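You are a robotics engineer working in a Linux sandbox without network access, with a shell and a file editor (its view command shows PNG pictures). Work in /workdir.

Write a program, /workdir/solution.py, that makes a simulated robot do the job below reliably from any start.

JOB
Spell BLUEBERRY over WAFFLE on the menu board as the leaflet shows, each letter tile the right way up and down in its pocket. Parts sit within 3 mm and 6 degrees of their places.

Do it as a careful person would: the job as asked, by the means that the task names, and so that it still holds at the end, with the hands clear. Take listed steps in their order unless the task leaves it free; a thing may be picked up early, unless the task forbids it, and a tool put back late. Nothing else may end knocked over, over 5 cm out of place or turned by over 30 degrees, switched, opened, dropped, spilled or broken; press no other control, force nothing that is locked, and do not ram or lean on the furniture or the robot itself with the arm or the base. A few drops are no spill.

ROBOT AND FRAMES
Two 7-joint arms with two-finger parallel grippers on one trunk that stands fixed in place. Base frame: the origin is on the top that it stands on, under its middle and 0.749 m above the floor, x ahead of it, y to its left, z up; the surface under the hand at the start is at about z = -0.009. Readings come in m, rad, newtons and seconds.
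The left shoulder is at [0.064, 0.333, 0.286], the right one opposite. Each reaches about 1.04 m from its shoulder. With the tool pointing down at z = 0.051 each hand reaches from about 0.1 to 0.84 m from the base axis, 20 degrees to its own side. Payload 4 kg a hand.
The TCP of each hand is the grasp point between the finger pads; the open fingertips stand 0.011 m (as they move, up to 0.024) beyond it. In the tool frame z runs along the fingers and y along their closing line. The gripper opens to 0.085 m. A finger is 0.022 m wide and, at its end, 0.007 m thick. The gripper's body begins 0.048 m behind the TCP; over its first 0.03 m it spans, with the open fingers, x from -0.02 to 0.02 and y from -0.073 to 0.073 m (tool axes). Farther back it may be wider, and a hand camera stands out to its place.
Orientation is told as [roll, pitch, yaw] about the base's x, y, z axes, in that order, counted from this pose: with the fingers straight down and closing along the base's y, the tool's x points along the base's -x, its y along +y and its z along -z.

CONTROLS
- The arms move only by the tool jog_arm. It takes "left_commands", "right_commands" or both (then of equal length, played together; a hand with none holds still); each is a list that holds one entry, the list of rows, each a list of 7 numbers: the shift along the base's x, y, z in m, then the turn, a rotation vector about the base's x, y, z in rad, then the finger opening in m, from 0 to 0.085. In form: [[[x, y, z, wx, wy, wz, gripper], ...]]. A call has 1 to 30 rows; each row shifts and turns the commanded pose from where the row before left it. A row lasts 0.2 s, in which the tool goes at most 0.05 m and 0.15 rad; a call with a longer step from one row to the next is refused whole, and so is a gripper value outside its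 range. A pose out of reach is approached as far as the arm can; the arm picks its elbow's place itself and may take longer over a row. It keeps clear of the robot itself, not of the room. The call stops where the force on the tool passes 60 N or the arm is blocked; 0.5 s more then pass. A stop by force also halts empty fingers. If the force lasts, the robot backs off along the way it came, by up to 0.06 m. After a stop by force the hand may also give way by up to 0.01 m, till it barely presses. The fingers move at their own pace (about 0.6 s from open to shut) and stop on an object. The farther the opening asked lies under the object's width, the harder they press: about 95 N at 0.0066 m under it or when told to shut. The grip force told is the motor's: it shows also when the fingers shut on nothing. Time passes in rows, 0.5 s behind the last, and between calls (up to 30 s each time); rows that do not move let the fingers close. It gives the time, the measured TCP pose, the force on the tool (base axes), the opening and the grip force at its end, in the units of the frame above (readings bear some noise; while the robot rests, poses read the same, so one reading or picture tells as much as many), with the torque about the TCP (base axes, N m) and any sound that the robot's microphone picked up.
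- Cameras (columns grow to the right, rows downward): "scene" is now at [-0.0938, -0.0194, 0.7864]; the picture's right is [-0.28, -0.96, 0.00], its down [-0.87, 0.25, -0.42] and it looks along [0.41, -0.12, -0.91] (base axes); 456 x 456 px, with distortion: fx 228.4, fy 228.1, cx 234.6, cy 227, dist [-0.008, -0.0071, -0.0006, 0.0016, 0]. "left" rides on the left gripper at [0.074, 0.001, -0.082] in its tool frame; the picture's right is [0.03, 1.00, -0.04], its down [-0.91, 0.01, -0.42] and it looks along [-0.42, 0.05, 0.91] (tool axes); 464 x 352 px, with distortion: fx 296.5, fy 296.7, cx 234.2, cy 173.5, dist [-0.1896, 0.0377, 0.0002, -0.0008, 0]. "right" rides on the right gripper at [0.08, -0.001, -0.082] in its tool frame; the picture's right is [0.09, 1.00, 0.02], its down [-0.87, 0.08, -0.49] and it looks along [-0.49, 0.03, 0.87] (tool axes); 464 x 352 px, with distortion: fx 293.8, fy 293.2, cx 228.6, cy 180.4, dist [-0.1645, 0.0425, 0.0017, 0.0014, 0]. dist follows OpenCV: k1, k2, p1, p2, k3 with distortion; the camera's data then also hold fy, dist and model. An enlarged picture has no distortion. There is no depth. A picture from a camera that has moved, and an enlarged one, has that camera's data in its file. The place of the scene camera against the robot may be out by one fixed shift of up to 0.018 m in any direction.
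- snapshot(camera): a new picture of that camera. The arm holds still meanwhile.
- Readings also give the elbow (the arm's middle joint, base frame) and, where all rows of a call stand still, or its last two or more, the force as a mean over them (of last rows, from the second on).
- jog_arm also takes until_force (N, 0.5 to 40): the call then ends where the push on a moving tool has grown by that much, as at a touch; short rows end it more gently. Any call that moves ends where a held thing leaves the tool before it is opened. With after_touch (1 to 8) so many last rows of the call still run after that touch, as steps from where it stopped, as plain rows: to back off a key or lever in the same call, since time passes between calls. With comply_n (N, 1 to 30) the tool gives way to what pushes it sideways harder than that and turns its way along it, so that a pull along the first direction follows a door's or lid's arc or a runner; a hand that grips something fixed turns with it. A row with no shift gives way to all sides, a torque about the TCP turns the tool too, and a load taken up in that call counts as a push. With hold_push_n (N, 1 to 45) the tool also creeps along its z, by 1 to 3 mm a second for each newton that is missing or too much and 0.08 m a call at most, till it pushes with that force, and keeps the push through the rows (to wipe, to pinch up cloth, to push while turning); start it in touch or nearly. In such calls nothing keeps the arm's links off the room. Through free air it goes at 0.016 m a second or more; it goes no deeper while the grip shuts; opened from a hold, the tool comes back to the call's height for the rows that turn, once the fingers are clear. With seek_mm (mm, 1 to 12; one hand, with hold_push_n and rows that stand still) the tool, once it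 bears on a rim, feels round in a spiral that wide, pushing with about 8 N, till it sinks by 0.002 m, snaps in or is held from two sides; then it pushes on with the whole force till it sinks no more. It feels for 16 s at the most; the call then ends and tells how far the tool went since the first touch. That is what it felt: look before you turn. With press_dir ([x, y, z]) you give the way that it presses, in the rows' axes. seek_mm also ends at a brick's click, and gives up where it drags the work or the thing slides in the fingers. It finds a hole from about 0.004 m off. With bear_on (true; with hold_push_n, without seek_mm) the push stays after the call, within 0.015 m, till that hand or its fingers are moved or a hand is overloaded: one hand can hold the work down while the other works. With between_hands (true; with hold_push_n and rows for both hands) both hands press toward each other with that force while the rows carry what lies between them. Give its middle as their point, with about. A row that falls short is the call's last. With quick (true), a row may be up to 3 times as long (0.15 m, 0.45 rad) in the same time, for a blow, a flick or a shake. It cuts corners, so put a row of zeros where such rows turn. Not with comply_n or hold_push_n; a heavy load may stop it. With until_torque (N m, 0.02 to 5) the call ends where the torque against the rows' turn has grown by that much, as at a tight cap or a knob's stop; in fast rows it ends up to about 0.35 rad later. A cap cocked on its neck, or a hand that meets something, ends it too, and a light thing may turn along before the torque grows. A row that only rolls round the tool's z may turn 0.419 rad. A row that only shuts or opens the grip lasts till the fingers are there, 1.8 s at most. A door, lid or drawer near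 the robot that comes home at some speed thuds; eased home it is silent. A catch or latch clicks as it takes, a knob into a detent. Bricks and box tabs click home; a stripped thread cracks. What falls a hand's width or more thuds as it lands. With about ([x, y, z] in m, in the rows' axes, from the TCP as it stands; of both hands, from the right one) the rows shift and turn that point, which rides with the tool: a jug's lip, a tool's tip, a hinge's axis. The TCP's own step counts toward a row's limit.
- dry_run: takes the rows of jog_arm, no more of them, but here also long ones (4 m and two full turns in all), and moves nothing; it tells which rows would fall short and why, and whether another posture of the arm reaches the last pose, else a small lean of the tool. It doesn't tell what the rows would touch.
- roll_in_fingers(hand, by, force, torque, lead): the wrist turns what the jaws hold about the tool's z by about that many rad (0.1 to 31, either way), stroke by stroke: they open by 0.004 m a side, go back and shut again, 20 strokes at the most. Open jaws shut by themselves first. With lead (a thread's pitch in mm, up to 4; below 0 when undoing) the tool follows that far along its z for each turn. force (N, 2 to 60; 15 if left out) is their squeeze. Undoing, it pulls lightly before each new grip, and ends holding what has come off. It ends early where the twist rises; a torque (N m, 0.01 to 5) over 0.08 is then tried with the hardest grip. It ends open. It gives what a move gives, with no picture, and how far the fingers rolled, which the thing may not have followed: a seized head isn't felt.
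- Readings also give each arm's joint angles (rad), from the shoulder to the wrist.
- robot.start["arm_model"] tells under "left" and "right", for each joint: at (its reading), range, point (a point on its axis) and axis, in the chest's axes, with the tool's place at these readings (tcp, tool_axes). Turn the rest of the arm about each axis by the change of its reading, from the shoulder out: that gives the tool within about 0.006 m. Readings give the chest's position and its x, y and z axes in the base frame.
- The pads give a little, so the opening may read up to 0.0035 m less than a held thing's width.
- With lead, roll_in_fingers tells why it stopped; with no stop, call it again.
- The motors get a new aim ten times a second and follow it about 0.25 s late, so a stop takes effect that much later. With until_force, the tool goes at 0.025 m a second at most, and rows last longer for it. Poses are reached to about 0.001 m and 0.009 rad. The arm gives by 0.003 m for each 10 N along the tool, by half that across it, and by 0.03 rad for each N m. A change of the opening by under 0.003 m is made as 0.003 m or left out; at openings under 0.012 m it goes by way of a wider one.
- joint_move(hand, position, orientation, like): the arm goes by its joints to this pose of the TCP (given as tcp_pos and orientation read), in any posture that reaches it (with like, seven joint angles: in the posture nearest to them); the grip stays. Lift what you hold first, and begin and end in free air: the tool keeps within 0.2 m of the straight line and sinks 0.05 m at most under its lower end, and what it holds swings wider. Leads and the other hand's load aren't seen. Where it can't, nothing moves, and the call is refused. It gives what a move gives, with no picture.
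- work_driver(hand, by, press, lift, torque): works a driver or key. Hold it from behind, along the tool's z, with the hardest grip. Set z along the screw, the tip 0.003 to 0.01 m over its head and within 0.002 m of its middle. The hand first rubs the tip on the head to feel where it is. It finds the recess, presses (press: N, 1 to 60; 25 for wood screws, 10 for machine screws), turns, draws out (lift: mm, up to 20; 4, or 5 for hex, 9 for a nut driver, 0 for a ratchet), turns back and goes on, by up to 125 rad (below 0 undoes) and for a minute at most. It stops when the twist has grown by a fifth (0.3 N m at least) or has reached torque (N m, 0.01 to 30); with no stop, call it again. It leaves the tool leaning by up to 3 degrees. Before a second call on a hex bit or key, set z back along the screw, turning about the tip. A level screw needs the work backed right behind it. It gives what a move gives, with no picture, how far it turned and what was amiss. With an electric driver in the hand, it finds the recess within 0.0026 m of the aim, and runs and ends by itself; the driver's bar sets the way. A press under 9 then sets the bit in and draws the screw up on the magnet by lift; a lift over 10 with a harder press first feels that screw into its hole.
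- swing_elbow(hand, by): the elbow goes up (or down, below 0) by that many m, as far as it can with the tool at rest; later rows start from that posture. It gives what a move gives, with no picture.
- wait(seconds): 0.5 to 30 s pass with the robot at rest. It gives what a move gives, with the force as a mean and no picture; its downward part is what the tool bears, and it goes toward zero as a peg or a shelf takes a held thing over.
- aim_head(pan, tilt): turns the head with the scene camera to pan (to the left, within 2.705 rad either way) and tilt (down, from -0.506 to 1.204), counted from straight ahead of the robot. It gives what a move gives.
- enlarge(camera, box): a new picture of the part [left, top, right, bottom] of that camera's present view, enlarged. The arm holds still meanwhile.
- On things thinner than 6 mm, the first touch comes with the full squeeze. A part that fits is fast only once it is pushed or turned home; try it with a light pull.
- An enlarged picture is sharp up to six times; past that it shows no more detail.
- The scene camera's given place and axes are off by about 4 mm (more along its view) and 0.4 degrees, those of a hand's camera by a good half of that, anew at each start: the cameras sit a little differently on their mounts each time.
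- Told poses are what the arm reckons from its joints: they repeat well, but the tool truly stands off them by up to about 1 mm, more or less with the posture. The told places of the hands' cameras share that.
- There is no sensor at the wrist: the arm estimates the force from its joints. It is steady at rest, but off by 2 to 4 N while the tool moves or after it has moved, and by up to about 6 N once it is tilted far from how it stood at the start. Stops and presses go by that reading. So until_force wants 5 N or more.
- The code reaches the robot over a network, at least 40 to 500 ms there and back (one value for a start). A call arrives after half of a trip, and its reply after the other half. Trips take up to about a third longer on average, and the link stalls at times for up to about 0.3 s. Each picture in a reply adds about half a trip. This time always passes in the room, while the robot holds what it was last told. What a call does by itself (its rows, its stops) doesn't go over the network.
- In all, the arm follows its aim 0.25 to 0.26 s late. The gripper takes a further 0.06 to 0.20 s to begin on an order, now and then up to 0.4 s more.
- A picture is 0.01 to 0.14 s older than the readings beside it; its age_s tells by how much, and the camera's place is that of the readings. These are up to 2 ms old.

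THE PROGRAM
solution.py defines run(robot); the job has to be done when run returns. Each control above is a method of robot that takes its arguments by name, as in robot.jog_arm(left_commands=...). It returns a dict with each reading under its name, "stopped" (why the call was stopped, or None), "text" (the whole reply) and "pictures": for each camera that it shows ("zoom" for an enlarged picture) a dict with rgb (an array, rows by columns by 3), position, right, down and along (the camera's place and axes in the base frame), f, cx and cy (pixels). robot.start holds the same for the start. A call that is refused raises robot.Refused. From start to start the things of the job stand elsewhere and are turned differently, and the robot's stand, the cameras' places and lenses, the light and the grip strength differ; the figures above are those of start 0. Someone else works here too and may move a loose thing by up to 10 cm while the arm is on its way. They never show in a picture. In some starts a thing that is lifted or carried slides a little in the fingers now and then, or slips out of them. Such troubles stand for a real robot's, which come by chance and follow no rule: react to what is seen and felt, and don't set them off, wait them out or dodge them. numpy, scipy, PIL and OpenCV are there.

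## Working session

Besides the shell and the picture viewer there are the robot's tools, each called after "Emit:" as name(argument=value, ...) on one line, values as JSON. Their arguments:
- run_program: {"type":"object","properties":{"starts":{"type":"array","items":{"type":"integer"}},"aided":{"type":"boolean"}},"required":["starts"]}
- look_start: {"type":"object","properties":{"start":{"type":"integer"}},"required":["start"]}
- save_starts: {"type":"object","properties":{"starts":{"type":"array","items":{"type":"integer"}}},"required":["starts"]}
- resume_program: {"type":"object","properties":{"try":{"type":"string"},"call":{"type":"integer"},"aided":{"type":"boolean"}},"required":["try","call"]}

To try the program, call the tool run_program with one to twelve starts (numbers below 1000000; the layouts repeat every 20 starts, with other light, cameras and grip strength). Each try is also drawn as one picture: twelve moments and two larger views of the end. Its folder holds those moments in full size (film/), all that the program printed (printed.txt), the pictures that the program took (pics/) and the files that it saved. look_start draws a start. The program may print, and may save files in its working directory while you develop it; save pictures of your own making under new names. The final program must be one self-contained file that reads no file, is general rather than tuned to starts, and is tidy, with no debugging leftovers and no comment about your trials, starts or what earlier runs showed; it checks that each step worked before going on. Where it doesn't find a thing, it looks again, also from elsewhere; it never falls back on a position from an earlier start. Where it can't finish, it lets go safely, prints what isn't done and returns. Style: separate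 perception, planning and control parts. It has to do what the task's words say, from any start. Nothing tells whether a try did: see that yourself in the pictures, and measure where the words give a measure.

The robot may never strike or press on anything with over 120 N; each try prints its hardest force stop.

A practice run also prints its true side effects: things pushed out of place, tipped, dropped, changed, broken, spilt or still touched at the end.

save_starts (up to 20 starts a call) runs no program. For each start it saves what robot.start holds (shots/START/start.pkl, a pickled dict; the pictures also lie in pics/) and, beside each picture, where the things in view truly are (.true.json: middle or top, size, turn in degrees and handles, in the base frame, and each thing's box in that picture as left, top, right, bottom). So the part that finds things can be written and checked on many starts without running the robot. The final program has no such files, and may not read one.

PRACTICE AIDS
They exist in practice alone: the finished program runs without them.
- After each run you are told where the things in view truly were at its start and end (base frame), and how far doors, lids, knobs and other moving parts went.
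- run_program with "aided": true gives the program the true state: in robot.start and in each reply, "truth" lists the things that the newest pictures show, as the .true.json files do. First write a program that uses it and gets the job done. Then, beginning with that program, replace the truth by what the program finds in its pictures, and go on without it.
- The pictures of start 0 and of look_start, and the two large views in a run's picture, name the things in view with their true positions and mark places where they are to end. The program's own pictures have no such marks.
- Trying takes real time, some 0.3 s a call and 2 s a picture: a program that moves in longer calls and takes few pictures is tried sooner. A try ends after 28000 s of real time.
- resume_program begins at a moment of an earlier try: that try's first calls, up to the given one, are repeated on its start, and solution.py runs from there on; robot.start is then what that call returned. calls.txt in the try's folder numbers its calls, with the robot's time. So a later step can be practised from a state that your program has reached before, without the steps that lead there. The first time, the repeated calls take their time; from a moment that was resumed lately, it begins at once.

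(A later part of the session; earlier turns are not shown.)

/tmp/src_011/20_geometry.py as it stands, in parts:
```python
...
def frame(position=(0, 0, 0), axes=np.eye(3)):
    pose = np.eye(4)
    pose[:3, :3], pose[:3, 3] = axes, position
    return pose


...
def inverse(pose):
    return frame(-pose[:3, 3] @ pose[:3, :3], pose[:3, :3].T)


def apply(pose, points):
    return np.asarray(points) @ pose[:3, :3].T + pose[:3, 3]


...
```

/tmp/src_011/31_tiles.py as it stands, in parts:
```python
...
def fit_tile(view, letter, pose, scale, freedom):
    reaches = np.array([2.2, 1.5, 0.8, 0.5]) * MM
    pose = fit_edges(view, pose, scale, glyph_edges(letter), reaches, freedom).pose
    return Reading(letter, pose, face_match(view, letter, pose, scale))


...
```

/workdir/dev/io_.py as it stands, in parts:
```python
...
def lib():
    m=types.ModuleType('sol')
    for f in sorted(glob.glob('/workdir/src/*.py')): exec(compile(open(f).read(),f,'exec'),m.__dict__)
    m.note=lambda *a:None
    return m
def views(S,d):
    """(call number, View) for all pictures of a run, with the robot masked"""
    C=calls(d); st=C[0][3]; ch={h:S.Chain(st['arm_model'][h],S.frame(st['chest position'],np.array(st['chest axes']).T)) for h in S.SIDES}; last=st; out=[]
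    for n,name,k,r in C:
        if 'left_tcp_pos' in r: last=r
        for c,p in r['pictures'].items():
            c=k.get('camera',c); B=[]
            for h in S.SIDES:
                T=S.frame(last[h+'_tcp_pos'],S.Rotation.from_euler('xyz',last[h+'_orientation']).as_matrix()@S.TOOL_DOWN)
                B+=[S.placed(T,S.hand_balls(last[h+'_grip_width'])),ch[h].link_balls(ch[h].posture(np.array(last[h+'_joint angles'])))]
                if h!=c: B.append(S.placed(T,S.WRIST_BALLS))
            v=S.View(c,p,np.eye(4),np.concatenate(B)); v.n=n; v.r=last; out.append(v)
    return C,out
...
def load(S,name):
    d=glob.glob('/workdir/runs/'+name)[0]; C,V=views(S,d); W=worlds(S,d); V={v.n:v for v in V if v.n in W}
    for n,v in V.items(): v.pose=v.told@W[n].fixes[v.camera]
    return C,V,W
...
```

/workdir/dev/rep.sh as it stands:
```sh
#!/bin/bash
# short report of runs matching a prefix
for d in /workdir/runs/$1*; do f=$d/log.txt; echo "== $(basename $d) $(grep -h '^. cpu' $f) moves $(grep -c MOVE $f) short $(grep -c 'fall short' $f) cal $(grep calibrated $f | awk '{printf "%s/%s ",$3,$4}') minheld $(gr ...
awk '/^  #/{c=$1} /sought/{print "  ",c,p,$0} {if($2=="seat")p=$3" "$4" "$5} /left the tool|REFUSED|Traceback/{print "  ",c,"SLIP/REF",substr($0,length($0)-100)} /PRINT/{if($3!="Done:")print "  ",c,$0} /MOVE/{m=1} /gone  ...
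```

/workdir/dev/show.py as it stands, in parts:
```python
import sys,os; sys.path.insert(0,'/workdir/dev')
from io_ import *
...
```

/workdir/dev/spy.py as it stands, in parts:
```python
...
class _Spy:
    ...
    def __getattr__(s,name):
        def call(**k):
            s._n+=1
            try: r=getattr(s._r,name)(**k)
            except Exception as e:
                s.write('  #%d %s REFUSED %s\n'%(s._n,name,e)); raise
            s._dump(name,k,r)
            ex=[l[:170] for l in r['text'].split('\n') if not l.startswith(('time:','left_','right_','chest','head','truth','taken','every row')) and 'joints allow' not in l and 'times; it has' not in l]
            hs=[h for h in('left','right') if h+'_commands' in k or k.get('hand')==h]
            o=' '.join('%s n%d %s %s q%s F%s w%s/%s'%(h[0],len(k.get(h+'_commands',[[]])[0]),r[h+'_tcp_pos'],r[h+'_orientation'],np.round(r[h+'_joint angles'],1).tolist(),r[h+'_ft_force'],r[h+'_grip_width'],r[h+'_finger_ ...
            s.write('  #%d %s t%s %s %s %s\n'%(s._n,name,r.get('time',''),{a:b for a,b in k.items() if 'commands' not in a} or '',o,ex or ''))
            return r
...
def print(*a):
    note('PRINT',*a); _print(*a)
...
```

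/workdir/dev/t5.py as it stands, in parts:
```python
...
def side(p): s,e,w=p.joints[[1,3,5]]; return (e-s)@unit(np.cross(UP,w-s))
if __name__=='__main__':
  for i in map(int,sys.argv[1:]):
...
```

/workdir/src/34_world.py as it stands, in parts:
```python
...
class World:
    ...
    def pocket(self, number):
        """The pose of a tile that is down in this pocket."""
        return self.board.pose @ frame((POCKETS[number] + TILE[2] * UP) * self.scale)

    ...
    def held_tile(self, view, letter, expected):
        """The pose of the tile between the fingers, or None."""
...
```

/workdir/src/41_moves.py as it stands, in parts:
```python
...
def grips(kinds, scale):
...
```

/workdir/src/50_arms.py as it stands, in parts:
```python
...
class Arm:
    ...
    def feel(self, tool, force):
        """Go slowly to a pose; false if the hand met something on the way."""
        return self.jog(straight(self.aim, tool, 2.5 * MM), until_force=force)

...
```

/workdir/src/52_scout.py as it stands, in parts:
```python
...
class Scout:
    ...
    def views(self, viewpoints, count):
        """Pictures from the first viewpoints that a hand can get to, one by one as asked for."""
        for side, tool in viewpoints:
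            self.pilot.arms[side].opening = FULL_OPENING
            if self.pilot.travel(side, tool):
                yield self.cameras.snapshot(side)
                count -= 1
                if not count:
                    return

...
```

Emit:
run_program(starts=[100,101,104,114,117,118,119,115])

```text
start 100: the program ran to its end; ended at 729 s after 361 calls; force stops 0; side effects: none; picture: runs/012_start100/film.png
truly, at the start (base frame, m): menu board middle [0.318, -0.191, 0.002], turned -94.0 degrees; letter b tile middle [0.167, 0.054, 0.0], turned -84.0 degrees; letter l tile middle [0.334, -0.505, 0.0], turned 57.0 degrees; letter u tile middle [0.531, 0.034, 0.0], turned 4.0 degrees; letter b tile middle [0.434, -0.642, 0.0], turned 26.0 degrees; letter e tile middle [0.29, 0.097, 0.0], turned 74.0 degrees; letter r tile middle [0.358, 0.103, 0.0], turned -98.0 degrees; letter r tile middle [0.26, -0.41, 0.0], turned -119.0 degrees; letter y tile middle [0.399, 0.152, 0.0], turned -110.0 degrees; letter w tile middle [0.476, -0.499, 0.0], turned -44.0 degrees; letter a tile middle [0.396, -0.432, 0.0], turned 16.0 degrees; letter f tile middle [0.33, 0.329, 0.0], turned 85.0 degrees; letter f tile middle [0.217, 0.147, 0.0], turned -164.0 degrees; letter l tile middle [0.317, -0.571, 0.0], turned 7.0 degrees; letter e tile middle [0.428, 0.043, 0.0], turned -158.0 degrees; leaflet middle [0.6, -0.238, 0.133], turned -92.0 degrees
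truly, at the end (base frame, m): menu board middle [0.318, -0.191, 0.002], turned -94.0 degrees; letter b tile middle [0.335, -0.192, 0.014], turned -94.0 degrees; letter l tile middle [0.266, -0.243, 0.014], turned -94.0 degrees; letter u tile middle [0.531, 0.034, 0.0], turned 4.0 degrees; letter e tile middle [0.264, -0.28, 0.014], turned -94.0 degrees; letter b tile middle [0.345, -0.045, 0.014], turned -94.0 degrees; letter e tile middle [0.333, -0.229, 0.014], turned -94.0 degrees; letter r tile middle [0.331, -0.266, 0.014], turned -93.0 degrees; letter r tile middle [0.328, -0.302, 0.014], turned -94.0 degrees; letter y tile middle [0.326, -0.339, 0.014], turned -94.0 degrees; letter w tile middle [0.276, -0.096, 0.014], turned -94.0 degrees; letter a tile middle [0.273, -0.132, 0.014], turned -94.0 degrees; letter f tile middle [0.269, -0.206, 0.014], turned -94.0 degrees; letter f tile middle [0.271, -0.169, 0.014], turned -94.0 degrees; letter l tile middle [0.343, -0.082, 0.014], turned -94.0 degrees; letter e tile middle [0.338, -0.156, 0.014], turned -94.0 degrees
Setback: no U can be had.
Setback: no U can be had.
Setback: no U can be had.
Setback: no U can be had.
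Setback: no U can be had.
Setback: no U can be had.
Setback: no U can be had.
Setback: no U can be had.
Setback: no U can be had.
Setback: no U can be had.
Setback: no U can be had.
Setback: no U can be had.
Not done: the U of BLUEBERRY, pocket 3.

start 101: the program ran to its end; ended at 711 s after 372 calls; force stops 0; side effects: none; picture: runs/012_start101/film.png
truly, at the start (base frame, m): menu board middle [0.381, 0.294, 0.001], turned -94.0 degrees; letter b tile middle [0.328, -0.014, -0.001], turned -3.0 degrees; letter l tile middle [0.399, 0.028, -0.001], turned 161.0 degrees; letter u tile middle [0.125, 0.615, -0.001], turned 51.0 degrees; letter e tile middle [0.358, 0.63, -0.001], turned -38.0 degrees; letter b tile middle [0.103, 0.12, -0.001], turned 148.0 degrees; letter e tile middle [0.277, 0.582, -0.001], turned -93.0 degrees; letter r tile middle [0.252, 0.049, -0.001], turned -150.0 degrees; letter r tile middle [0.468, 0.548, -0.001], turned -167.0 degrees; letter y tile middle [0.48, -0.031, -0.001], turned 97.0 degrees; letter w tile middle [0.447, -0.086, -0.001], turned -98.0 degrees; letter a tile middle [0.481, -0.151, -0.001], turned -61.0 degrees; letter f tile middle [0.346, 0.737, -0.001], turned 49.0 degrees; letter f tile middle [0.54, 0.603, -0.001], turned -170.0 degrees; letter l tile middle [0.201, 0.438, -0.001], turned 116.0 degrees; letter e tile middle [0.362, 0.534, -0.001], turned 79.0 degrees
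truly, at the end (base frame, m): menu board middle [0.381, 0.294, 0.001], turned -94.0 degrees; letter b tile middle [0.41, 0.442, 0.013], turned -94.0 degrees; letter l tile middle [0.406, 0.405, 0.013], turned -95.0 degrees; letter u tile middle [0.404, 0.367, 0.013], turned -94.0 degrees; letter e tile middle [0.401, 0.33, 0.013], turned -94.0 degrees; letter b tile middle [0.398, 0.293, 0.013], turned -94.0 degrees; letter e tile middle [0.324, 0.205, 0.013], turned -94.0 degrees; letter r tile middle [0.392, 0.219, 0.013], turned -95.0 degrees; letter r tile middle [0.39, 0.181, 0.013], turned -95.0 degrees; letter y tile middle [0.387, 0.144, 0.013], turned -95.0 degrees; letter w tile middle [0.338, 0.391, 0.013], turned -94.0 degrees; letter a tile middle [0.335, 0.353, 0.013], turned -94.0 degrees; letter f tile middle [0.329, 0.279, 0.013], turned -95.0 degrees; letter f tile middle [0.333, 0.317, 0.013], turned -95.0 degrees; letter l tile middle [0.327, 0.242, 0.013], turned -94.0 degrees; letter e tile middle [0.396, 0.256, 0.013], turned -94.0 degrees
Done: the board reads BLUEBERRY over WAFFLE.

start 104: the program ran to its end; ended at 962 s after 437 calls; force stops 0; side effects: none; picture: runs/012_start104/film.png
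truly, at the start (base frame, m): menu board middle [0.314, 0.043, 0.006], turned -94.0 degrees; letter l tile middle [0.355, -0.286, 0.004], turned -52.0 degrees; letter u tile middle [0.367, 0.281, 0.004], turned -66.0 degrees; letter e tile middle [0.4, -0.383, 0.004], turned -179.0 degrees; letter b tile middle [0.516, -0.283, 0.004], turned 2.0 degrees; letter e tile middle [0.027, 0.221, 0.004], turned -89.0 degrees; letter r tile middle [0.492, -0.216, 0.004], turned -116.0 degrees; letter r tile middle [0.0, 0.168, 0.004], turned -107.0 degrees; letter y tile middle [0.346, 0.517, 0.004], turned 39.0 degrees; letter w tile middle [0.197, 0.368, 0.004], turned -83.0 degrees; letter a tile middle [0.239, -0.365, 0.004], turned -6.0 degrees; letter f tile middle [0.588, -0.287, 0.004], turned 179.0 degrees; letter f tile middle [0.294, -0.26, 0.004], turned 88.0 degrees; letter l tile middle [0.239, 0.31, 0.004], turned -77.0 degrees; letter e tile middle [0.351, 0.346, 0.004], turned 117.0 degrees; leaflet middle [0.569, 0.098, 0.136], turned -88.0 degrees
truly, at the end (base frame, m): menu board middle [0.314, 0.043, 0.006], turned -94.0 degrees; letter b tile middle [0.333, 0.042, 0.019], turned -94.0 degrees; letter l tile middle [0.254, -0.016, 0.019], turned -94.0 degrees; letter u tile middle [0.339, 0.125, 0.019], turned -94.0 degrees; letter e tile middle [0.337, 0.084, 0.019], turned -94.0 degrees; letter b tile middle [0.345, 0.207, 0.019], turned -94.0 degrees; letter e tile middle [0.252, -0.056, 0.019], turned -94.0 degrees; letter r tile middle [0.328, -0.041, 0.019], turned -94.0 degrees; letter r tile middle [0.325, -0.082, 0.019], turned -94.0 degrees; letter y tile middle [0.322, -0.124, 0.019], turned -94.0 degrees; letter w tile middle [0.266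, 0.151, 0.019], turned -94.0 degrees; letter a tile middle [0.263, 0.109, 0.019], turned -94.0 degrees; letter f tile middle [0.26, 0.068, 0.019], turned -94.0 degrees; letter f tile middle [0.258, 0.027, 0.019], turned -94.0 degrees; letter l tile middle [0.342, 0.166, 0.019], turned -94.0 degrees; letter e tile middle [0.33, 0.0, 0.019], turned -94.0 degrees
Done: the board reads BLUEBERRY over WAFFLE.

start 114: the program ran to its end; ended at 2385 s after 1086 calls; force stops 0; side effects: none; picture: runs/012_start114/film.png
truly, at the start (base frame, m): menu board middle [0.311, 0.337, 0.004], turned -86.0 degrees; letter b tile middle [0.244, 0.632, 0.002], turned 79.0 degrees; letter l tile middle [0.103, 0.599, 0.002], turned -149.0 degrees; letter u tile middle [0.481, 0.038, 0.002], turned -160.0 degrees; letter e tile middle [0.323, 0.829, 0.002], turned -140.0 degrees; letter b tile middle [0.311, 0.618, 0.002], turned 133.0 degrees; letter e tile middle [0.083, 0.224, 0.002], turned -146.0 degrees; letter r tile middle [0.295, 0.692, 0.002], turned 18.0 degrees; letter r tile middle [0.464, -0.045, 0.002], turned 123.0 degrees; letter y tile middle [0.453, 0.618, 0.002], turned -13.0 degrees; letter w tile middle [0.258, -0.059, 0.002], turned -11.0 degrees; letter a tile middle [0.117, 0.49, 0.002], turned -29.0 degrees; letter f tile middle [0.288, 0.0, 0.002], turned -99.0 degrees; letter f tile middle [0.063, 0.111, 0.002], turned -101.0 degrees; letter l tile middle [0.383, 0.64, 0.002], turned 134.0 degrees; letter e tile middle [0.38, 0.084, 0.002], turned -47.0 degrees
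truly, at the end (base frame, m): menu board middle [0.296, 0.332, 0.004], turned -88.0 degrees; letter b tile middle [0.314, 0.333, 0.017], turned -88.0 degrees; letter l tile middle [0.246, 0.27, 0.017], turned -88.0 degrees; letter u tile middle [0.311, 0.412, 0.017], turned -88.0 degrees; letter e tile middle [0.315, 0.293, 0.017], turned -87.0 degrees; letter b tile middle [0.307, 0.491, 0.017], turned -87.0 degrees; letter e tile middle [0.248, 0.231, 0.017], turned -87.0 degrees; letter r tile middle [0.319, 0.214, 0.017], turned -87.0 degrees; letter r tile middle [0.317, 0.254, 0.017], turned -87.0 degrees; letter y tile middle [0.321, 0.175, 0.017], turned -88.0 degrees; letter w tile middle [0.238, 0.428, 0.017], turned -88.0 degrees; letter a tile middle [0.24, 0.389, 0.017], turned -87.0 degrees; letter f tile middle [0.243, 0.31, 0.017], turned -87.0 degrees; letter f tile middle [0.242, 0.349, 0.017], turned -87.0 degrees; letter l tile middle [0.309, 0.451, 0.017], turned -88.0 degrees; letter e tile middle [0.312, 0.372, 0.017], turned -88.0 degrees
Setback: the place of the B is not free.
Setback: the place of the U is not free.
Setback: the L does not go down.
Setback: the L does not go down.
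Setback: the L does not go down.
Setback: the L does not go down.
Setback: the fingers have no room beside the L.
Setback: the right arm did not get through its move.
Setback: the E does not go down.
Setback: the board does not show where it was.
Done: the board reads BLUEBERRY over WAFFLE.

start 117: the program ran to its end; ended at 863 s after 425 calls; force stops 0; side effects: none; picture: runs/012_start117/film.png
truly, at the start (base frame, m): menu board middle [0.335, -0.155, 0.007], turned -93.0 degrees; letter b tile middle [0.328, 0.12, 0.004], turned 150.0 degrees; letter l tile middle [0.362, -0.446, 0.004], turned -110.0 degrees; letter u tile middle [0.296, -0.457, 0.004], turned 24.0 degrees; letter e tile middle [0.118, -0.264, 0.004], turned -85.0 degrees; letter b tile middle [0.414, -0.46, 0.004], turned 162.0 degrees; letter e tile middle [0.452, 0.119, 0.004], turned -69.0 degrees; letter r tile middle [0.367, 0.357, 0.004], turned 85.0 degrees; letter y tile middle [0.395, 0.085, 0.004], turned -167.0 degrees; letter w tile middle [0.328, 0.212, 0.004], turned 81.0 degrees; letter a tile middle [0.297, 0.373, 0.004], turned -124.0 degrees; letter f tile middle [0.307, -0.555, 0.004], turned -117.0 degrees; letter f tile middle [0.202, 0.242, 0.004], turned 173.0 degrees; letter l tile middle [0.512, -0.438, 0.004], turned 156.0 degrees; letter e tile middle [0.271, 0.103, 0.004], turned -169.0 degrees; leaflet middle [0.57, -0.169, 0.137], turned -91.0 degrees
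truly, at the end (base frame, m): menu board middle [0.335, -0.154, 0.007], turned -93.0 degrees; letter b tile middle [0.353, -0.155, 0.02], turned -93.0 degrees; letter l tile middle [0.36, -0.034, 0.02], turned -94.0 degrees; letter u tile middle [0.357, -0.074, 0.02], turned -93.0 degrees; letter e tile middle [0.275, -0.252, 0.02], turned -93.0 degrees; letter b tile middle [0.363, 0.006, 0.02], turned -93.0 degrees; letter e tile middle [0.356, -0.115, 0.02], turned -93.0 degrees; letter r tile middle [0.347, -0.277, 0.02], turned -93.0 degrees; letter r tile middle [0.348, -0.236, 0.02], turned -93.0 degrees; letter y tile middle [0.344, -0.317, 0.02], turned -92.0 degrees; letter w tile middle [0.287, -0.051, 0.02], turned -93.0 degrees; letter a tile middle [0.285, -0.091, 0.02], turned -93.0 degrees; letter f tile middle [0.28, -0.171, 0.02], turned -93.0 degrees; letter f tile middle [0.282, -0.131, 0.02], turned -93.0 degrees; letter l tile middle [0.278, -0.212, 0.02], turned -93.0 degrees; letter e tile middle [0.351, -0.196, 0.02], turned -94.0 degrees
Done: the board reads BLUEBERRY over WAFFLE.

start 118: the program ran to its end; ended at 1005 s after 482 calls; force stops 0; side effects: none; picture: runs/012_start118/film.png
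truly, at the start (base frame, m): menu board middle [0.275, -0.15, 0.002], turned -91.0 degrees; letter b tile middle [0.302, -0.551, 0.0], turned -45.0 degrees; letter l tile middle [0.122, -0.013, 0.0], turned 105.0 degrees; letter u tile middle [0.496, -0.49, 0.0], turned 55.0 degrees; letter e tile middle [0.217, 0.118, 0.0], turned 47.0 degrees; letter b tile middle [0.359, -0.395, 0.0], turned 158.0 degrees; letter e tile middle [0.092, 0.235, 0.0], turned -168.0 degrees; letter r tile middle [0.366, 0.092, 0.0], turned 34.0 degrees; letter r tile middle [0.069, -0.563, 0.0], turned -26.0 degrees; letter y tile middle [0.423, -0.39, 0.0], turned 153.0 degrees; letter w tile middle [0.371, 0.163, 0.0], turned -107.0 degrees; letter f tile middle [0.273, 0.302, 0.0], turned 14.0 degrees; letter f tile middle [0.243, 0.166, 0.0], turned -123.0 degrees; letter l tile middle [0.33, -0.478, 0.0], turned -180.0 degrees; letter e tile middle [0.302, 0.091, 0.0], turned -175.0 degrees; leaflet middle [0.527, -0.11, 0.119], turned -89.0 degrees
truly, at the end (base frame, m): menu board middle [0.265, -0.14, 0.002], turned -93.0 degrees; letter b tile middle [0.291, 0.014, 0.015], turned -93.0 degrees; letter l tile middle [0.21, -0.197, 0.015], turned -93.0 degrees; letter u tile middle [0.287, -0.064, 0.015], turned -93.0 degrees; letter e tile middle [0.285, -0.103, 0.015], turned -93.0 degrees; letter b tile middle [0.283, -0.142, 0.015], turned -93.0 degrees; letter e tile middle [0.208, -0.236, 0.015], turned -93.0 degrees; letter r tile middle [0.279, -0.22, 0.015], turned -93.0 degrees; letter r tile middle [0.277, -0.259, 0.015], turned -92.0 degrees; letter y tile middle [0.275, -0.297, 0.015], turned -92.0 degrees; letter w tile middle [0.218, -0.04, 0.015],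 turned -93.0 degrees; letter a tile middle [0.216, -0.08, 0.015], turned -93.0 degrees; letter f tile middle [0.214, -0.118, 0.015], turned -93.0 degrees; letter f tile middle [0.212, -0.158, 0.015], turned -93.0 degrees; letter l tile middle [0.289, -0.025, 0.015], turned -93.0 degrees; letter e tile middle [0.281, -0.181, 0.015], turned -93.0 degrees
Setback: the right arm did not get through its move.
Done: the board reads BLUEBERRY over WAFFLE.

start 119: the program ran to its end; ended at 1080 s after 517 calls; force stops 0; side effects: none; picture: runs/012_start119/film.png
truly, at the start (base frame, m): menu board middle [0.223, -0.165, 0.01], turned -84.0 degrees; letter b tile middle [0.332, 0.083, 0.008], turned 44.0 degrees; letter l tile middle [0.263, -0.555, 0.008], turned 107.0 degrees; letter u tile middle [0.123, 0.052, 0.008], turned -59.0 degrees; letter e tile middle [0.392, -0.562, 0.008], turned 35.0 degrees; letter b tile middle [0.441, 0.141, 0.008], turned 1.0 degrees; letter e tile middle [0.38, 0.222, 0.008], turned -137.0 degrees; letter r tile middle [0.172, 0.168, 0.008], turned 92.0 degrees; letter r tile middle [0.332, -0.494, 0.008], turned 94.0 degrees; letter y tile middle [0.411, -0.473, 0.008], turned -156.0 degrees; letter w tile middle [0.518, -0.557, 0.008], turned -102.0 degrees; letter a tile middle [0.252, 0.135, 0.008], turned 120.0 degrees; letter f tile middle [0.219, 0.25, 0.008], turned 100.0 degrees; letter l tile middle [0.385, 0.162, 0.008], turned 80.0 degrees; letter e tile middle [0.354, -0.366, 0.008], turned -157.0 degrees; leaflet middle [0.503, -0.168, 0.129], turned -91.0 degrees
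truly, at the end (base frame, m): menu board middle [0.222, -0.165, 0.01], turned -84.0 degrees; letter b tile middle [0.223, -0.017, 0.022], turned -84.0 degrees; letter l tile middle [0.179, -0.226, 0.022], turned -84.0 degrees; letter u tile middle [0.231, -0.09, 0.022], turned -84.0 degrees; letter e tile middle [0.244, -0.2, 0.022], turned -83.0 degrees; letter b tile middle [0.239, -0.163, 0.022], turned -84.0 degrees; letter e tile middle [0.235, -0.127, 0.022], turned -84.0 degrees; letter r tile middle [0.251, -0.273, 0.022], turned -84.0 degrees; letter r tile middle [0.247, -0.236, 0.022], turned -84.0 degrees; letter y tile middle [0.255, -0.31, 0.022], turned -84.0 degrees; letter w tile middle [0.163, -0.078, 0.022], turned -84.0 degrees; letter a tile middle [0.167, -0.116, 0.022], turned -84.0 degrees; letter f tile middle [0.172, -0.152, 0.022], turned -84.0 degrees; letter f tile middle [0.175, -0.189, 0.022], turned -84.0 degrees; letter l tile middle [0.227, -0.053, 0.022], turned -84.0 degrees; letter e tile middle [0.184, -0.263, 0.022], turned -84.0 degrees
Done: the board reads BLUEBERRY over WAFFLE.

start 115: the program ran to its end; ended at 1056 s after 480 calls; force stops 0; side effects: none; picture: runs/012_start115/film.png
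truly, at the start (base frame, m): menu board middle [0.293, 0.231, 0.006], turned -87.0 degrees; letter b tile middle [0.243, 0.521, 0.004], turned -9.0 degrees; letter l tile middle [0.16, -0.154, 0.004], turned 156.0 degrees; letter e tile middle [0.011, 0.439, 0.004], turned -166.0 degrees; letter b tile middle [0.38, -0.193, 0.004], turned 76.0 degrees; letter e tile middle [0.23, 0.599, 0.004], turned 127.0 degrees; letter r tile middle [0.393, -0.107, 0.004], turned 19.0 degrees; letter y tile middle [0.303, -0.162, 0.004], turned 171.0 degrees; letter w tile middle [0.339, 0.567, 0.004], turned -173.0 degrees; letter a tile middle [0.337, 0.487, 0.004], turned 122.0 degrees; letter f tile middle [0.195, -0.027, 0.004], turned 60.0 degrees; letter l tile middle [0.519, -0.002, 0.004], turned 25.0 degrees; letter e tile middle [0.432, -0.037, 0.004], turned -160.0 degrees; letter p tile middle [0.301, -0.045, 0.004], turned -105.0 degrees; leaflet middle [0.543, 0.272, 0.129], turned -89.0 degrees; letter k tile middle [0.249, -0.107, 0.004], turned -19.0 degrees
truly, at the end (base frame, m): menu board middle [0.293, 0.231, 0.006], turned -87.0 degrees; letter b tile middle [0.312, 0.231, 0.021], turned -87.0 degrees; letter l tile middle [0.305, 0.357, 0.021], turned -87.0 degrees; letter u tile middle [0.307, 0.316, 0.021], turned -87.0 degrees; letter e tile middle [0.242, 0.123, 0.021], turned -87.0 degrees; letter b tile middle [0.303, 0.4, 0.021], turned -87.0 degrees; letter e tile middle [0.314, 0.189, 0.021], turned -87.0 degrees; letter r tile middle [0.316, 0.147, 0.021], turned -87.0 degrees; letter r tile middle [0.318, 0.106, 0.021], turned -87.0 degrees; letter y tile middle [0.32, 0.064, 0.021], turned -87.0 degrees; letter w tile middle [0.232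, 0.333, 0.021], turned -87.0 degrees; letter a tile middle [0.233, 0.291, 0.021], turned -88.0 degrees; letter f tile middle [0.236, 0.249, 0.021], turned -87.0 degrees; letter f tile middle [0.238, 0.207, 0.021], turned -88.0 degrees; letter l tile middle [0.24, 0.165, 0.021], turned -87.0 degrees; letter e tile middle [0.31, 0.274, 0.021], turned -87.0 degrees
Done: the board reads BLUEBERRY over WAFFLE.
```

```bash
cd /workdir && cp -r src /tmp/src_012 && dev/rep.sh 012
```

```text
== 012_start100 . cpu 129 moves 17 short 0 cal 166/0.464 169/0.487  minheld 0.887
   #117 . PRINT Setback: no U can be had.
   #117 . PRINT Setback: no U can be had.
   #117 . PRINT Setback: no U can be had.
   #117 . PRINT Setback: no U can be had.
   #117 . PRINT Setback: no U can be had.
   #117 . PRINT Setback: no U can be had.
   #117 . PRINT Setback: no U can be had.
   #117 . PRINT Setback: no U can be had.
   #117 . PRINT Setback: no U can be had.
   #117 . PRINT Setback: no U can be had.
   #117 . PRINT Setback: no U can be had.
   #117 . PRINT Setback: no U can be had.
   #183 [-0.2 0.2 2.5 . sought [-0.3 1.1 -0.9 5.4 1.7 9.7]
   #214 [0.2 -0.6 2.6 . sought [1.2 -0.2 -0.9 23.0 7.3 2.4]
   #319 . tiles E gone E
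   #361 . PRINT Not done: the U of BLUEBERRY pocket 3.
== 012_start101 . cpu 133 moves 17 short 0 cal 131/0.328 178/0.613  minheld 0.885
   #169 [0.2 0.6 3.8 . sought [-0.0 1.2 1.0 -22.3 -7.2 -1.5]
   #207 [-0.1 -0.2 3.0 . sought [0.3 -0.1 -0.2 -26.8 -2.8 -10.5]
   #216 . tiles F gone R
== 012_start104 . cpu 145 moves 18 short 0 cal 76/0.241 178/0.537  minheld 0.772
   #147 . tiles U gone E
== 012_start114 . cpu 264 moves 54 short 0 cal 105/0.525 186/0.55  minheld 0.873
   #168 [0.5 0.3 4.0 . sought [2.4 -6.1 0.4 8.6 -8.6 -10.2]
   #188 [0.3 0.2 5.0 . sought [1.2 -4.5 -0.7 -2.3 -0.1 -3.1]
   #204 [0.7 -0.1 5.1 . sought [-2.3 -3.4 -0.8 -4.1 -3.3 10.0]
   #220 [0.1 0.5 5.7 . sought [-1.8 -3.4 -0.3 4.4 3.3 3.6]
   #236 [0.1 0.2 5.1 . sought [-2.0 -3.3 -1.2 3.4 2.2 4.1]
   #252 [0.9 0.8 5.3 . sought [-1.5 -3.8 -0.8 1.5 1.0 -1.2]
   #268 [-0.1 -0.8 5.1 . sought [-2.1 -1.0 -0.4 -0.7 4.9 2.8]
   #284 [-0.6 -0.2 3.5 . sought [-2.0 -2.2 -0.6 -15.0 12.3 -14.8]
   #300 [-0.8 0.3 4.4 . sought [-2.1 -2.2 -0.8 2.9 -4.8 -4.2]
   #316 [-0.2 0.1 4.6 . sought [0.6 -2.4 -0.7 1.6 0.1 -18.3]
   #376 [0.1 -0.2 2.6 . sought [0.8 -6.8 -0.6 10.6 0.5 9.7]
   #397 . PRINT Setback: the place of the B is not free.
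   #418 . PRINT Setback: the place of the U is not free.
   #520 [0.1 0.2 3.1 . sought [-4.3 0.1 -0.6 9.0 2.4 10.6]
   #542 [0.2 -0.2 17.4 . sought [3.3 0.4 17.4 5.5 0.3 -8.4]
   #547 [0.2 -0.3 17.7 . sought [3.1 0.4 17.5 -3.2 -3.2 2.6]
   #552 [1.1 0.0 17.6 . sought [3.8 0.2 17.4 5.7 0.3 -12.0]
   #562 . PRINT Setback: the L does not go down.
   #573 . tiles UWEE gone B
   #576 [0.5 0.1 17.7 . sought [3.4 0.5 17.6 3.4 2.1 -11.9]
   #578 . tiles BUEW gone E
   #581 [1.2 0.3 17.8 . sought [4.4 0.4 17.8 -3.5 1.6 4.5]
   #586 [1.4 -0.4 17.8 . sought [4.2 0.1 17.9 4.0 -3.8 -8.9]
   #596 . PRINT Setback: the L does not go down.
   #609 [0.4 0.5 17.4 . sought [2.8 -0.1 17.0 0.0 -1.9 -13.7]
   #614 [0.6 0.6 17.1 . sought [2.5 0.3 17.2 -0.1 -0.1 -0.2]
   #619 [-0.0 0.8 17.2 . sought [2.5 0.9 17.3 -3.3 3.4 -10.9]
   #628 . PRINT Setback: the L does not go down.
   #657 [0.2 0.4 17.8 . sought [3.2 1.0 17.6 -1.6 1.8 -4.5]
   #662 [1.7 0.0 17.8 . sought [4.3 0.7 17.7 5.4 2.3 18.5]
   #667 [1.4 -0.5 17.6 . sought [4.2 0.5 17.6 7.3 3.4 13.6]
   #676 . PRINT Setback: the L does not go down.
   #689 [0.1 0.5 17.9 . sought [3.1 0.9 17.6 -1.6 1.8 -6.9]
   #699 . PRINT Setback: the fingers have no room beside the L.
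   #774 . PRINT Setback: the right arm did not get through its move.
   #813 [0.2 -0.2 3.0 . sought [-4.8 -1.3 -0.7 6.7 9.4 33.6]
   #846 [0.2 0.1 3.9 . sought [-9.7 1.0 0.3 -16.6 2.9 -22.4]
   #863 [1.1 2.6 6.6 . sought [1.5 -0.5 6.3 10.7 -8.4 -13.3]
   #869 [0.7 2.6 5.9 . sought [1.5 0.2 5.9 5.8 -10.6 -20.4]
   #875 [1.3 2.2 6.3 . sought [2.3 -0.4 6.2 9.8 -10.3 -14.0]
   #885 . PRINT Setback: the E does not go down.
   #901 [0.6 0.5 5.5 . sought [-4.3 -0.5 -0.3 -8.0 -5.4 -10.7]
   #917 [0.2 0.6 5.6 . sought [-4.3 0.2 -0.2 -22.4 0.5 -19.5]
   #938 . PRINT Setback: the board does not show where it was.
   #1011 . tiles LFFBAU gone L
== 012_start115 . cpu 134 moves 21 short 0 cal 153/0.245 163/0.31  minheld 0.896
   #127 . tiles E gone B
   #132 . tiles BL gone E
   #351 . tiles A gone F
== 012_start117 . cpu 125 moves 18 short 0 cal 90/0.205 185/0.392  minheld 0.797
   #136 [0.3 -0.1 2.9 . sought [-0.4 -0.2 -0.6 -14.2 1.1 -16.7]
   #154 [0.4 0.3 3.2 . sought [-1.0 0.8 -0.2 -12.7 -1.2 4.1]
   #226 [0.2 0.3 3.0 . sought [-0.6 1.8 -1.2 1.4 0.1 -4.6]
   #263 [0.5 0.4 2.4 . sought [-0.2 0.9 -1.6 15.1 -8.5 19.6]
   #292 . tiles  gone A
   #311 [-0.5 0.1 2.8 . sought [0.5 1.0 -0.9 4.9 -2.4 1.0]
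   #393 [-0.2 -0.2 2.9 . sought [0.7 -0.4 -0.1 24.4 19.5 2.4]
== 012_start118 . cpu 148 moves 22 short 0 cal 73/0.209 184/0.408  minheld 0.847
   #185 [0.3 -0.5 3.5 . sought [-2.4 2.5 -0.0 -22.7 -4.6 -0.2]
   #202 [0.1 -0.4 2.8 . sought [-1.3 2.3 -0.8 -3.6 0.2 -7.6]
   #217 SLIP/REF ed in row 21 (right hand): the held thing left the tool; the commanded pose is now the measured one']
   #219 . PRINT Setback: the right arm did not get through its move.
   #251 [-0.4 0.0 2.7 . sought [-5.1 3.8 -0.4 -0.0 -18.9 10.4]
   #285 [-0.2 -0.2 2.3 . sought [-7.0 0.5 -2.2 2.1 2.0 4.8]
   #301 [0.4 0.5 3.3 . sought [0.6 5.5 -0.1 -18.4 -11.1 -5.1]
   #343 [-0.1 -0.2 3.5 . sought [-0.1 -0.3 0.4 20.4 24.9 7.5]
== 012_start119 . cpu 140 moves 23 short 0 cal 159/0.294 160/0.302  minheld 0.768
   #181 [0.3 0.0 2.8 . sought [-0.7 2.1 -0.0 -51.3 -5.3 -5.4]
   #238 [0.4 0.1 2.5 . sought [-0.4 1.7 -0.6 -17.0 -3.7 -2.4]
   #278 [0.2 -0.3 2.7 . sought [-0.2 1.6 -0.8 -15.5 1.3 3.5]
   #321 [0.4 -0.2 2.4 . sought [-0.1 1.8 -1.7 -9.3 1.0 -0.3]
```

```bash
cd /workdir && cat > dev/seats.py <<'EOF'
import sys,time,itertools,copy,re; sys.path.insert(0,'/workdir/dev')
from io_ import *
def placements(name):
    """(letter,pocket,side,quarter,lean,n_pick_view,n_close,n_held_view,n_feel,n_release,n_after_view,jam)"""
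    out=[]; cur=None
    for l in open(glob.glob('/workdir/runs/'+name)[0]+'/log.txt'):
        a=l.split()
        if a[0][0]=='#': 
            n=int(a[0][1:])
            if cur is None: continue
            if a[1]=='snapshot':
                if 'feel' in cur and 'after' not in cur: cur['after']=n
                elif 'pickfeel' not in cur: cur['pickview']=n
            if "until_force" in l and 'pickfeel' not in cur: cur['pickfeel']=n
            if 'feel' in cur and 'rel' not in cur and re.search(r'/0\.\d\s',l): cur['rel']=n
        elif a[1]=='MOVE':
            cur=dict(pocket=None if a[2]=='None' else int(a[2]),letter=a[3],side=a[4],q=int(a[5]),lean=int(a[6])); out.append(cur)
        elif cur and a[1]=='held' : cur['held']=n; cur['nh']=cur.get('nh',0)+1
        elif cur and a[1]=='seat' and 'feel' not in cur: cur['feel']=n
        elif cur and a[1]=='sought': cur['sought']=n
    return [c for c in out if 'after' in c and c['nh']==1 and 'rel' in c]
def tool(S,r,h): return S.frame(r[h+'_tcp_pos'],S.Rotation.from_euler('xyz',r[h+'_orientation']).as_matrix()@S.TOOL_DOWN)
if __name__=='__main__':
  S=lib()
  for name in sys.argv[1:]:
    C,V,W=load(S,name); R={c[0]:c[3] for c in C}; print(name,'scale %.4f table %.4f'%(W[max(W)].scale,W[max(W)].table))
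    for c in placements(name):
        if c['pocket'] is None: continue
        h=c['side']; w=W[c['after']]; g=[g for g in S.grips(((c['lean'],),(10,),(0,)),w.scale) if g.quarter==c['q']][0]
        T=tool(S,V[c['held']].r,h); held=w.held_tile(V[c['held']],c['letter'],T@S.inverse(g.tool)); ld=S.inverse(T)@held
        P=w.pocket(c['pocket']); sg=1 if c['q']==2 else -1
        seat=S.fit_tile(V[c['after']],c['letter'],P,w.scale,S.LYING).pose; lv=S.fit_tile(V[c['after']],c['letter'],P,w.scale,S.LEVEL).pose
        f=lambda p:(S.apply(S.inverse(P),p[:3,3])*1e3*[sg,sg,1]).round(1).tolist()
        F=(np.subtract(R[c['feel']][h+'_ft_force'],R[c['feel']-1][h+'_ft_force'])@P[:3,:3]*[sg,sg,1]).round(0).tolist()
        print(' ',c['letter'],h[0],c['q'],'%2d'%c['lean'],'inhand',f(P@g.tool@ld),'feel',f(tool(S,R[c['feel']],h)@ld),'F',F,'seated',f(seat)[:2],'z',f(lv)[2],'JAM' if 'sought' in c else '')
EOF
python3 dev/seats.py 012_start117 012_start119 012_start101 012_start104 | sed 's/, /,/g'
```

```text
012_start117 scale 1.0345 table -0.0049
  B r 0  0 inhand [-0.2,-0.1,-0.2] feel [-0.6,-0.6,-0.5] F [0.0,1.0,6.0] seated [-0.0,-0.2] z -0.2 
  L r 0  0 inhand [0.5,0.0,0.4] feel [-0.0,-0.3,2.9] F [-3.0,1.0,12.0] seated [-0.1,0.5] z -0.6 JAM
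  U r 0 12 inhand [-0.1,0.3,1.8] feel [0.4,-0.4,3.2] F [0.0,2.0,1.0] seated [0.4,0.7] z -0.7 JAM
  E l 0  0 inhand [0.9,0.0,1.4] feel [-0.2,-0.7,0.0] F [-0.0,-1.0,4.0] seated [-0.4,-0.3] z 0.2 
  B r 0  0 inhand [0.5,0.1,1.1] feel [0.0,-0.5,-0.5] F [-1.0,-2.0,5.0] seated [0.2,-0.3] z -0.4 
  E r 0  0 inhand [0.2,0.1,0.9] feel [-0.3,0.0,-0.2] F [1.0,0.0,8.0] seated [-0.7,-0.0] z -0.1 
  R l 2  0 inhand [-0.3,-0.3,-0.2] feel [-0.2,0.2,3.0] F [-4.0,-3.0,10.0] seated [-0.5,-0.4] z -1.1 JAM
  R r 2 12 inhand [-0.2,-0.2,-0.7] feel [-0.6,0.4,-1.3] F [-2.0,1.0,4.0] seated [0.4,0.3] z -0.9 
  Y l 2 12 inhand [-0.9,-0.1,-0.7] feel [-0.4,0.5,2.4] F [-5.0,-2.0,8.0] seated [0.1,-0.2] z -2.0 JAM
  W r 2  0 inhand [0.5,-0.6,0.2] feel [-0.7,-0.2,-1.2] F [-2.0,0.0,3.0] seated [0.4,0.4] z -1.7 
  A l 2  0 inhand [0.2,-0.1,-1.3] feel [0.0,-0.4,2.9] F [-4.0,-4.0,11.0] seated [-0.3,0.5] z -0.9 JAM
  F r 0  0 inhand [0.6,-0.2,0.1] feel [-0.5,-0.3,-0.2] F [-2.0,-1.0,4.0] seated [-0.2,-0.0] z -0.4 
  F r 2 12 inhand [0.3,-0.2,-0.1] feel [-0.4,0.5,-0.2] F [0.0,-1.0,4.0] seated [0.3,0.5] z -0.5 
  L l 2  0 inhand [-0.2,-0.1,-0.9] feel [0.2,-0.1,2.9] F [-5.0,-1.0,8.0] seated [0.3,0.1] z -0.9 JAM
  E r 2 45 inhand [-0.4,-0.1,0.7] feel [0.1,-0.2,-0.1] F [1.0,-0.0,6.0] seated [0.4,-0.2] z -0.4 
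012_start119 scale 0.9454 table 0.0001
  B l 2  0 inhand [-0.5,0.1,0.0] feel [-0.2,-0.5,-0.8] F [-1.0,-0.0,4.0] seated [0.3,-0.4] z -0.4 
  L l 2  0 inhand [-0.7,-0.0,0.5] feel [-0.4,-0.2,-1.1] F [-1.0,-0.0,7.0] seated [0.4,-0.3] z -0.6 
  U r 0  0 inhand [0.4,-0.3,-0.0] feel [-0.5,-0.2,-0.9] F [0.0,-1.0,2.0] seated [0.4,0.3] z -0.8 
  E l 2  0 inhand [0.4,0.2,0.2] feel [0.2,-0.7,0.2] F [1.0,-1.0,5.0] seated [0.3,-0.3] z -0.3 
  B l 2  0 inhand [-0.3,0.0,0.3] feel [0.1,0.3,2.8] F [-4.0,-1.0,10.0] seated [-0.2,-0.1] z -0.4 JAM
  E r 2 12 inhand [-0.7,0.1,0.2] feel [-0.3,0.2,-0.6] F [-3.0,-1.0,9.0] seated [0.2,0.1] z -0.6 
  R l 2 12 inhand [-1.2,0.3,-0.3] feel [0.1,0.4,2.5] F [-5.0,-0.0,8.0] seated [-0.3,-0.3] z -0.9 JAM
  R l 2 12 inhand [0.0,0.2,-1.1] feel [0.4,0.3,2.8] F [-6.0,-2.0,10.0] seated [-0.2,0.0] z -0.7 JAM
  Y l 2  0 inhand [-0.7,0.7,-0.6] feel [0.3,0.4,2.4] F [-4.0,1.0,5.0] seated [-0.6,-0.6] z -2.7 JAM
  W r 0  0 inhand [-0.4,-0.3,-0.7] feel [-0.4,-0.2,-1.5] F [1.0,-1.0,3.0] seated [0.2,0.3] z -1.5 
  A r 2 12 inhand [0.3,0.1,-0.5] feel [-0.1,0.1,-1.2] F [-2.0,1.0,7.0] seated [0.4,-0.1] z -0.9 
  F r 2 12 inhand [-0.5,-0.3,-0.7] feel [-0.3,0.4,-0.7] F [2.0,1.0,7.0] seated [0.4,0.7] z 0.2 
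  F l 2  0 inhand [0.2,0.1,0.5] feel [-0.5,-0.0,-0.7] F [1.0,-1.0,6.0] seated [0.1,0.0] z -0.3 
  L l 2 12 inhand [0.4,0.6,-1.1] feel [-0.5,0.6,-1.3] F [-0.0,0.0,3.0] seated [0.7,0.2] z -0.4 
  E l 2 24 inhand [-0.6,-0.1,1.4] feel [0.2,-0.4,0.2] F [-1.0,1.0,4.0] seated [0.3,-0.1] z -0.4 
012_start101 scale 0.9583 table -0.0098
  B l 0  0 inhand [0.4,0.1,0.7] feel [-0.3,-0.2,0.0] F [-1.0,1.0,8.0] seated [0.1,0.1] z -0.1 
  L l 0  0 inhand [0.5,-0.0,-0.3] feel [-0.2,0.0,-0.4] F [-1.0,1.0,6.0] seated [0.1,0.5] z -0.6 
  U l 2  0 inhand [-0.4,-0.4,1.3] feel [-0.2,0.2,-0.1] F [1.0,-1.0,4.0] seated [0.4,0.5] z -0.7 
  E l 0  0 inhand [0.1,0.2,0.1] feel [0.3,-0.4,0.2] F [1.0,2.0,8.0] seated [0.0,-0.2] z 0.1 
  B r 0 12 inhand [0.7,-0.5,1.0] feel [0.7,-0.1,3.8] F [-3.0,-1.0,8.0] seated [0.0,-0.0] z 0.7 JAM
  E l 0  0 inhand [0.4,0.1,1.4] feel [0.3,-0.4,0.1] F [1.0,1.0,8.0] seated [0.0,-0.2] z 0.1 
  R r 0  0 inhand [-0.4,-0.5,0.6] feel [-0.2,0.1,3.0] F [-3.0,0.0,7.0] seated [0.1,0.0] z -0.6 JAM
  R l 0  0 inhand [-0.1,0.1,0.2] feel [-0.6,-0.4,-0.5] F [-0.0,2.0,7.0] seated [0.4,-0.2] z -0.2 
  Y l 0  0 inhand [-1.2,0.2,-2.2] feel [-1.4,-0.7,1.2] F [-1.0,1.0,7.0] seated [-0.7,0.1] z -2.3 
  W l 2 12 inhand [0.4,-0.1,0.5] feel [-0.1,-0.1,-0.8] F [-1.0,-2.0,7.0] seated [-0.1,0.2] z -0.9 
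  A l 2 12 inhand [0.3,0.1,1.4] feel [-0.3,0.1,-0.1] F [1.0,-0.0,6.0] seated [0.2,-0.2] z -0.6 
  F l 0 12 inhand [0.3,0.3,1.0] feel [-0.0,0.1,0.5] F [0.0,1.0,10.0] seated [0.1,0.1] z 0.3 
  F l 2  0 inhand [-0.6,-0.1,-0.2] feel [-0.1,0.3,-0.6] F [1.0,-2.0,8.0] seated [0.2,-0.2] z 0.6 
  L r 0  0 inhand [0.7,-0.7,-0.4] feel [-0.1,-0.3,-0.3] F [-1.0,-0.0,2.0] seated [-0.0,0.2] z -0.0 
  E l 0  0 inhand [0.7,0.1,2.1] feel [0.4,-0.4,0.4] F [-2.0,1.0,8.0] seated [0.0,-0.3] z 0.1 
012_start104 scale 1.0646 table -0.0062
  B r 2  0 inhand [0.1,-0.3,-2.2] feel [-0.5,-0.2,-1.3] F [0.0,-0.0,1.0] seated [0.2,0.1] z -0.9 
  L r 0  0 inhand [-0.6,0.2,-1.3] feel [-0.2,0.1,-1.6] F [0.0,1.0,0.0] seated [0.4,-0.6] z -0.6 
  U l 0  0 inhand [0.6,0.3,-0.3] feel [-0.2,0.2,-0.5] F [-1.0,0.0,2.0] seated [-0.1,0.2] z -0.2 
  E r 0  0 inhand [0.1,-0.5,0.8] feel [0.1,-0.4,-0.5] F [-1.0,1.0,4.0] seated [0.8,-0.2] z -0.7 
  B l 2 24 inhand [1.4,-0.0,1.7] feel [-0.0,-0.1,-0.3] F [1.0,1.0,9.0] seated [-0.3,0.0] z 0.1 
  E l 2 12 inhand [0.4,0.6,0.7] feel [0.5,0.4,-0.1] F [0.0,-1.0,4.0] seated [0.2,-0.2] z -0.1 
  R r 2  0 inhand [-1.1,-0.4,-1.4] feel [-0.8,0.3,-1.7] F [-3.0,-2.0,2.0] seated [0.4,0.5] z -1.6 
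  R r 0  0 inhand [-0.5,-0.3,-1.0] feel [-0.5,-0.1,-1.2] F [-3.0,1.0,5.0] seated [0.6,0.2] z -1.2 
  Y l 2  0 inhand [-2.7,0.4,-1.7] feel [-1.5,1.3,1.4] F [-4.0,-1.0,9.0] seated [-0.2,0.4] z -2.0 
  W r 0  0 inhand [-0.8,-0.1,0.1] feel [-0.4,0.3,-1.4] F [-3.0,1.0,4.0] seated [0.3,0.3] z -1.5 
  A r 0  0 inhand [-0.7,-0.4,-0.9] feel [-1.4,0.1,1.4] F [-4.0,1.0,9.0] seated [0.3,-0.0] z -1.4 
  F r 0  0 inhand [-0.1,-0.3,-0.6] feel [-0.3,0.2,-1.0] F [-0.0,-1.0,3.0] seated [0.1,0.3] z -1.1 
  F l 0  0 inhand [0.2,-0.2,0.2] feel [-0.2,-0.3,-0.7] F [0.0,1.0,7.0] seated [0.2,-0.1] z 0.1 
  L l 2  0 inhand [-0.0,0.2,-0.4] feel [-0.5,-0.2,-1.0] F [-3.0,2.0,3.0] seated [0.3,-0.2] z -0.8 
  E r 0  0 inhand [1.3,-0.2,0.8] feel [0.5,-0.5,-0.1] F [-2.0,2.0,8.0] seated [0.4,-0.4] z -0.6 
```

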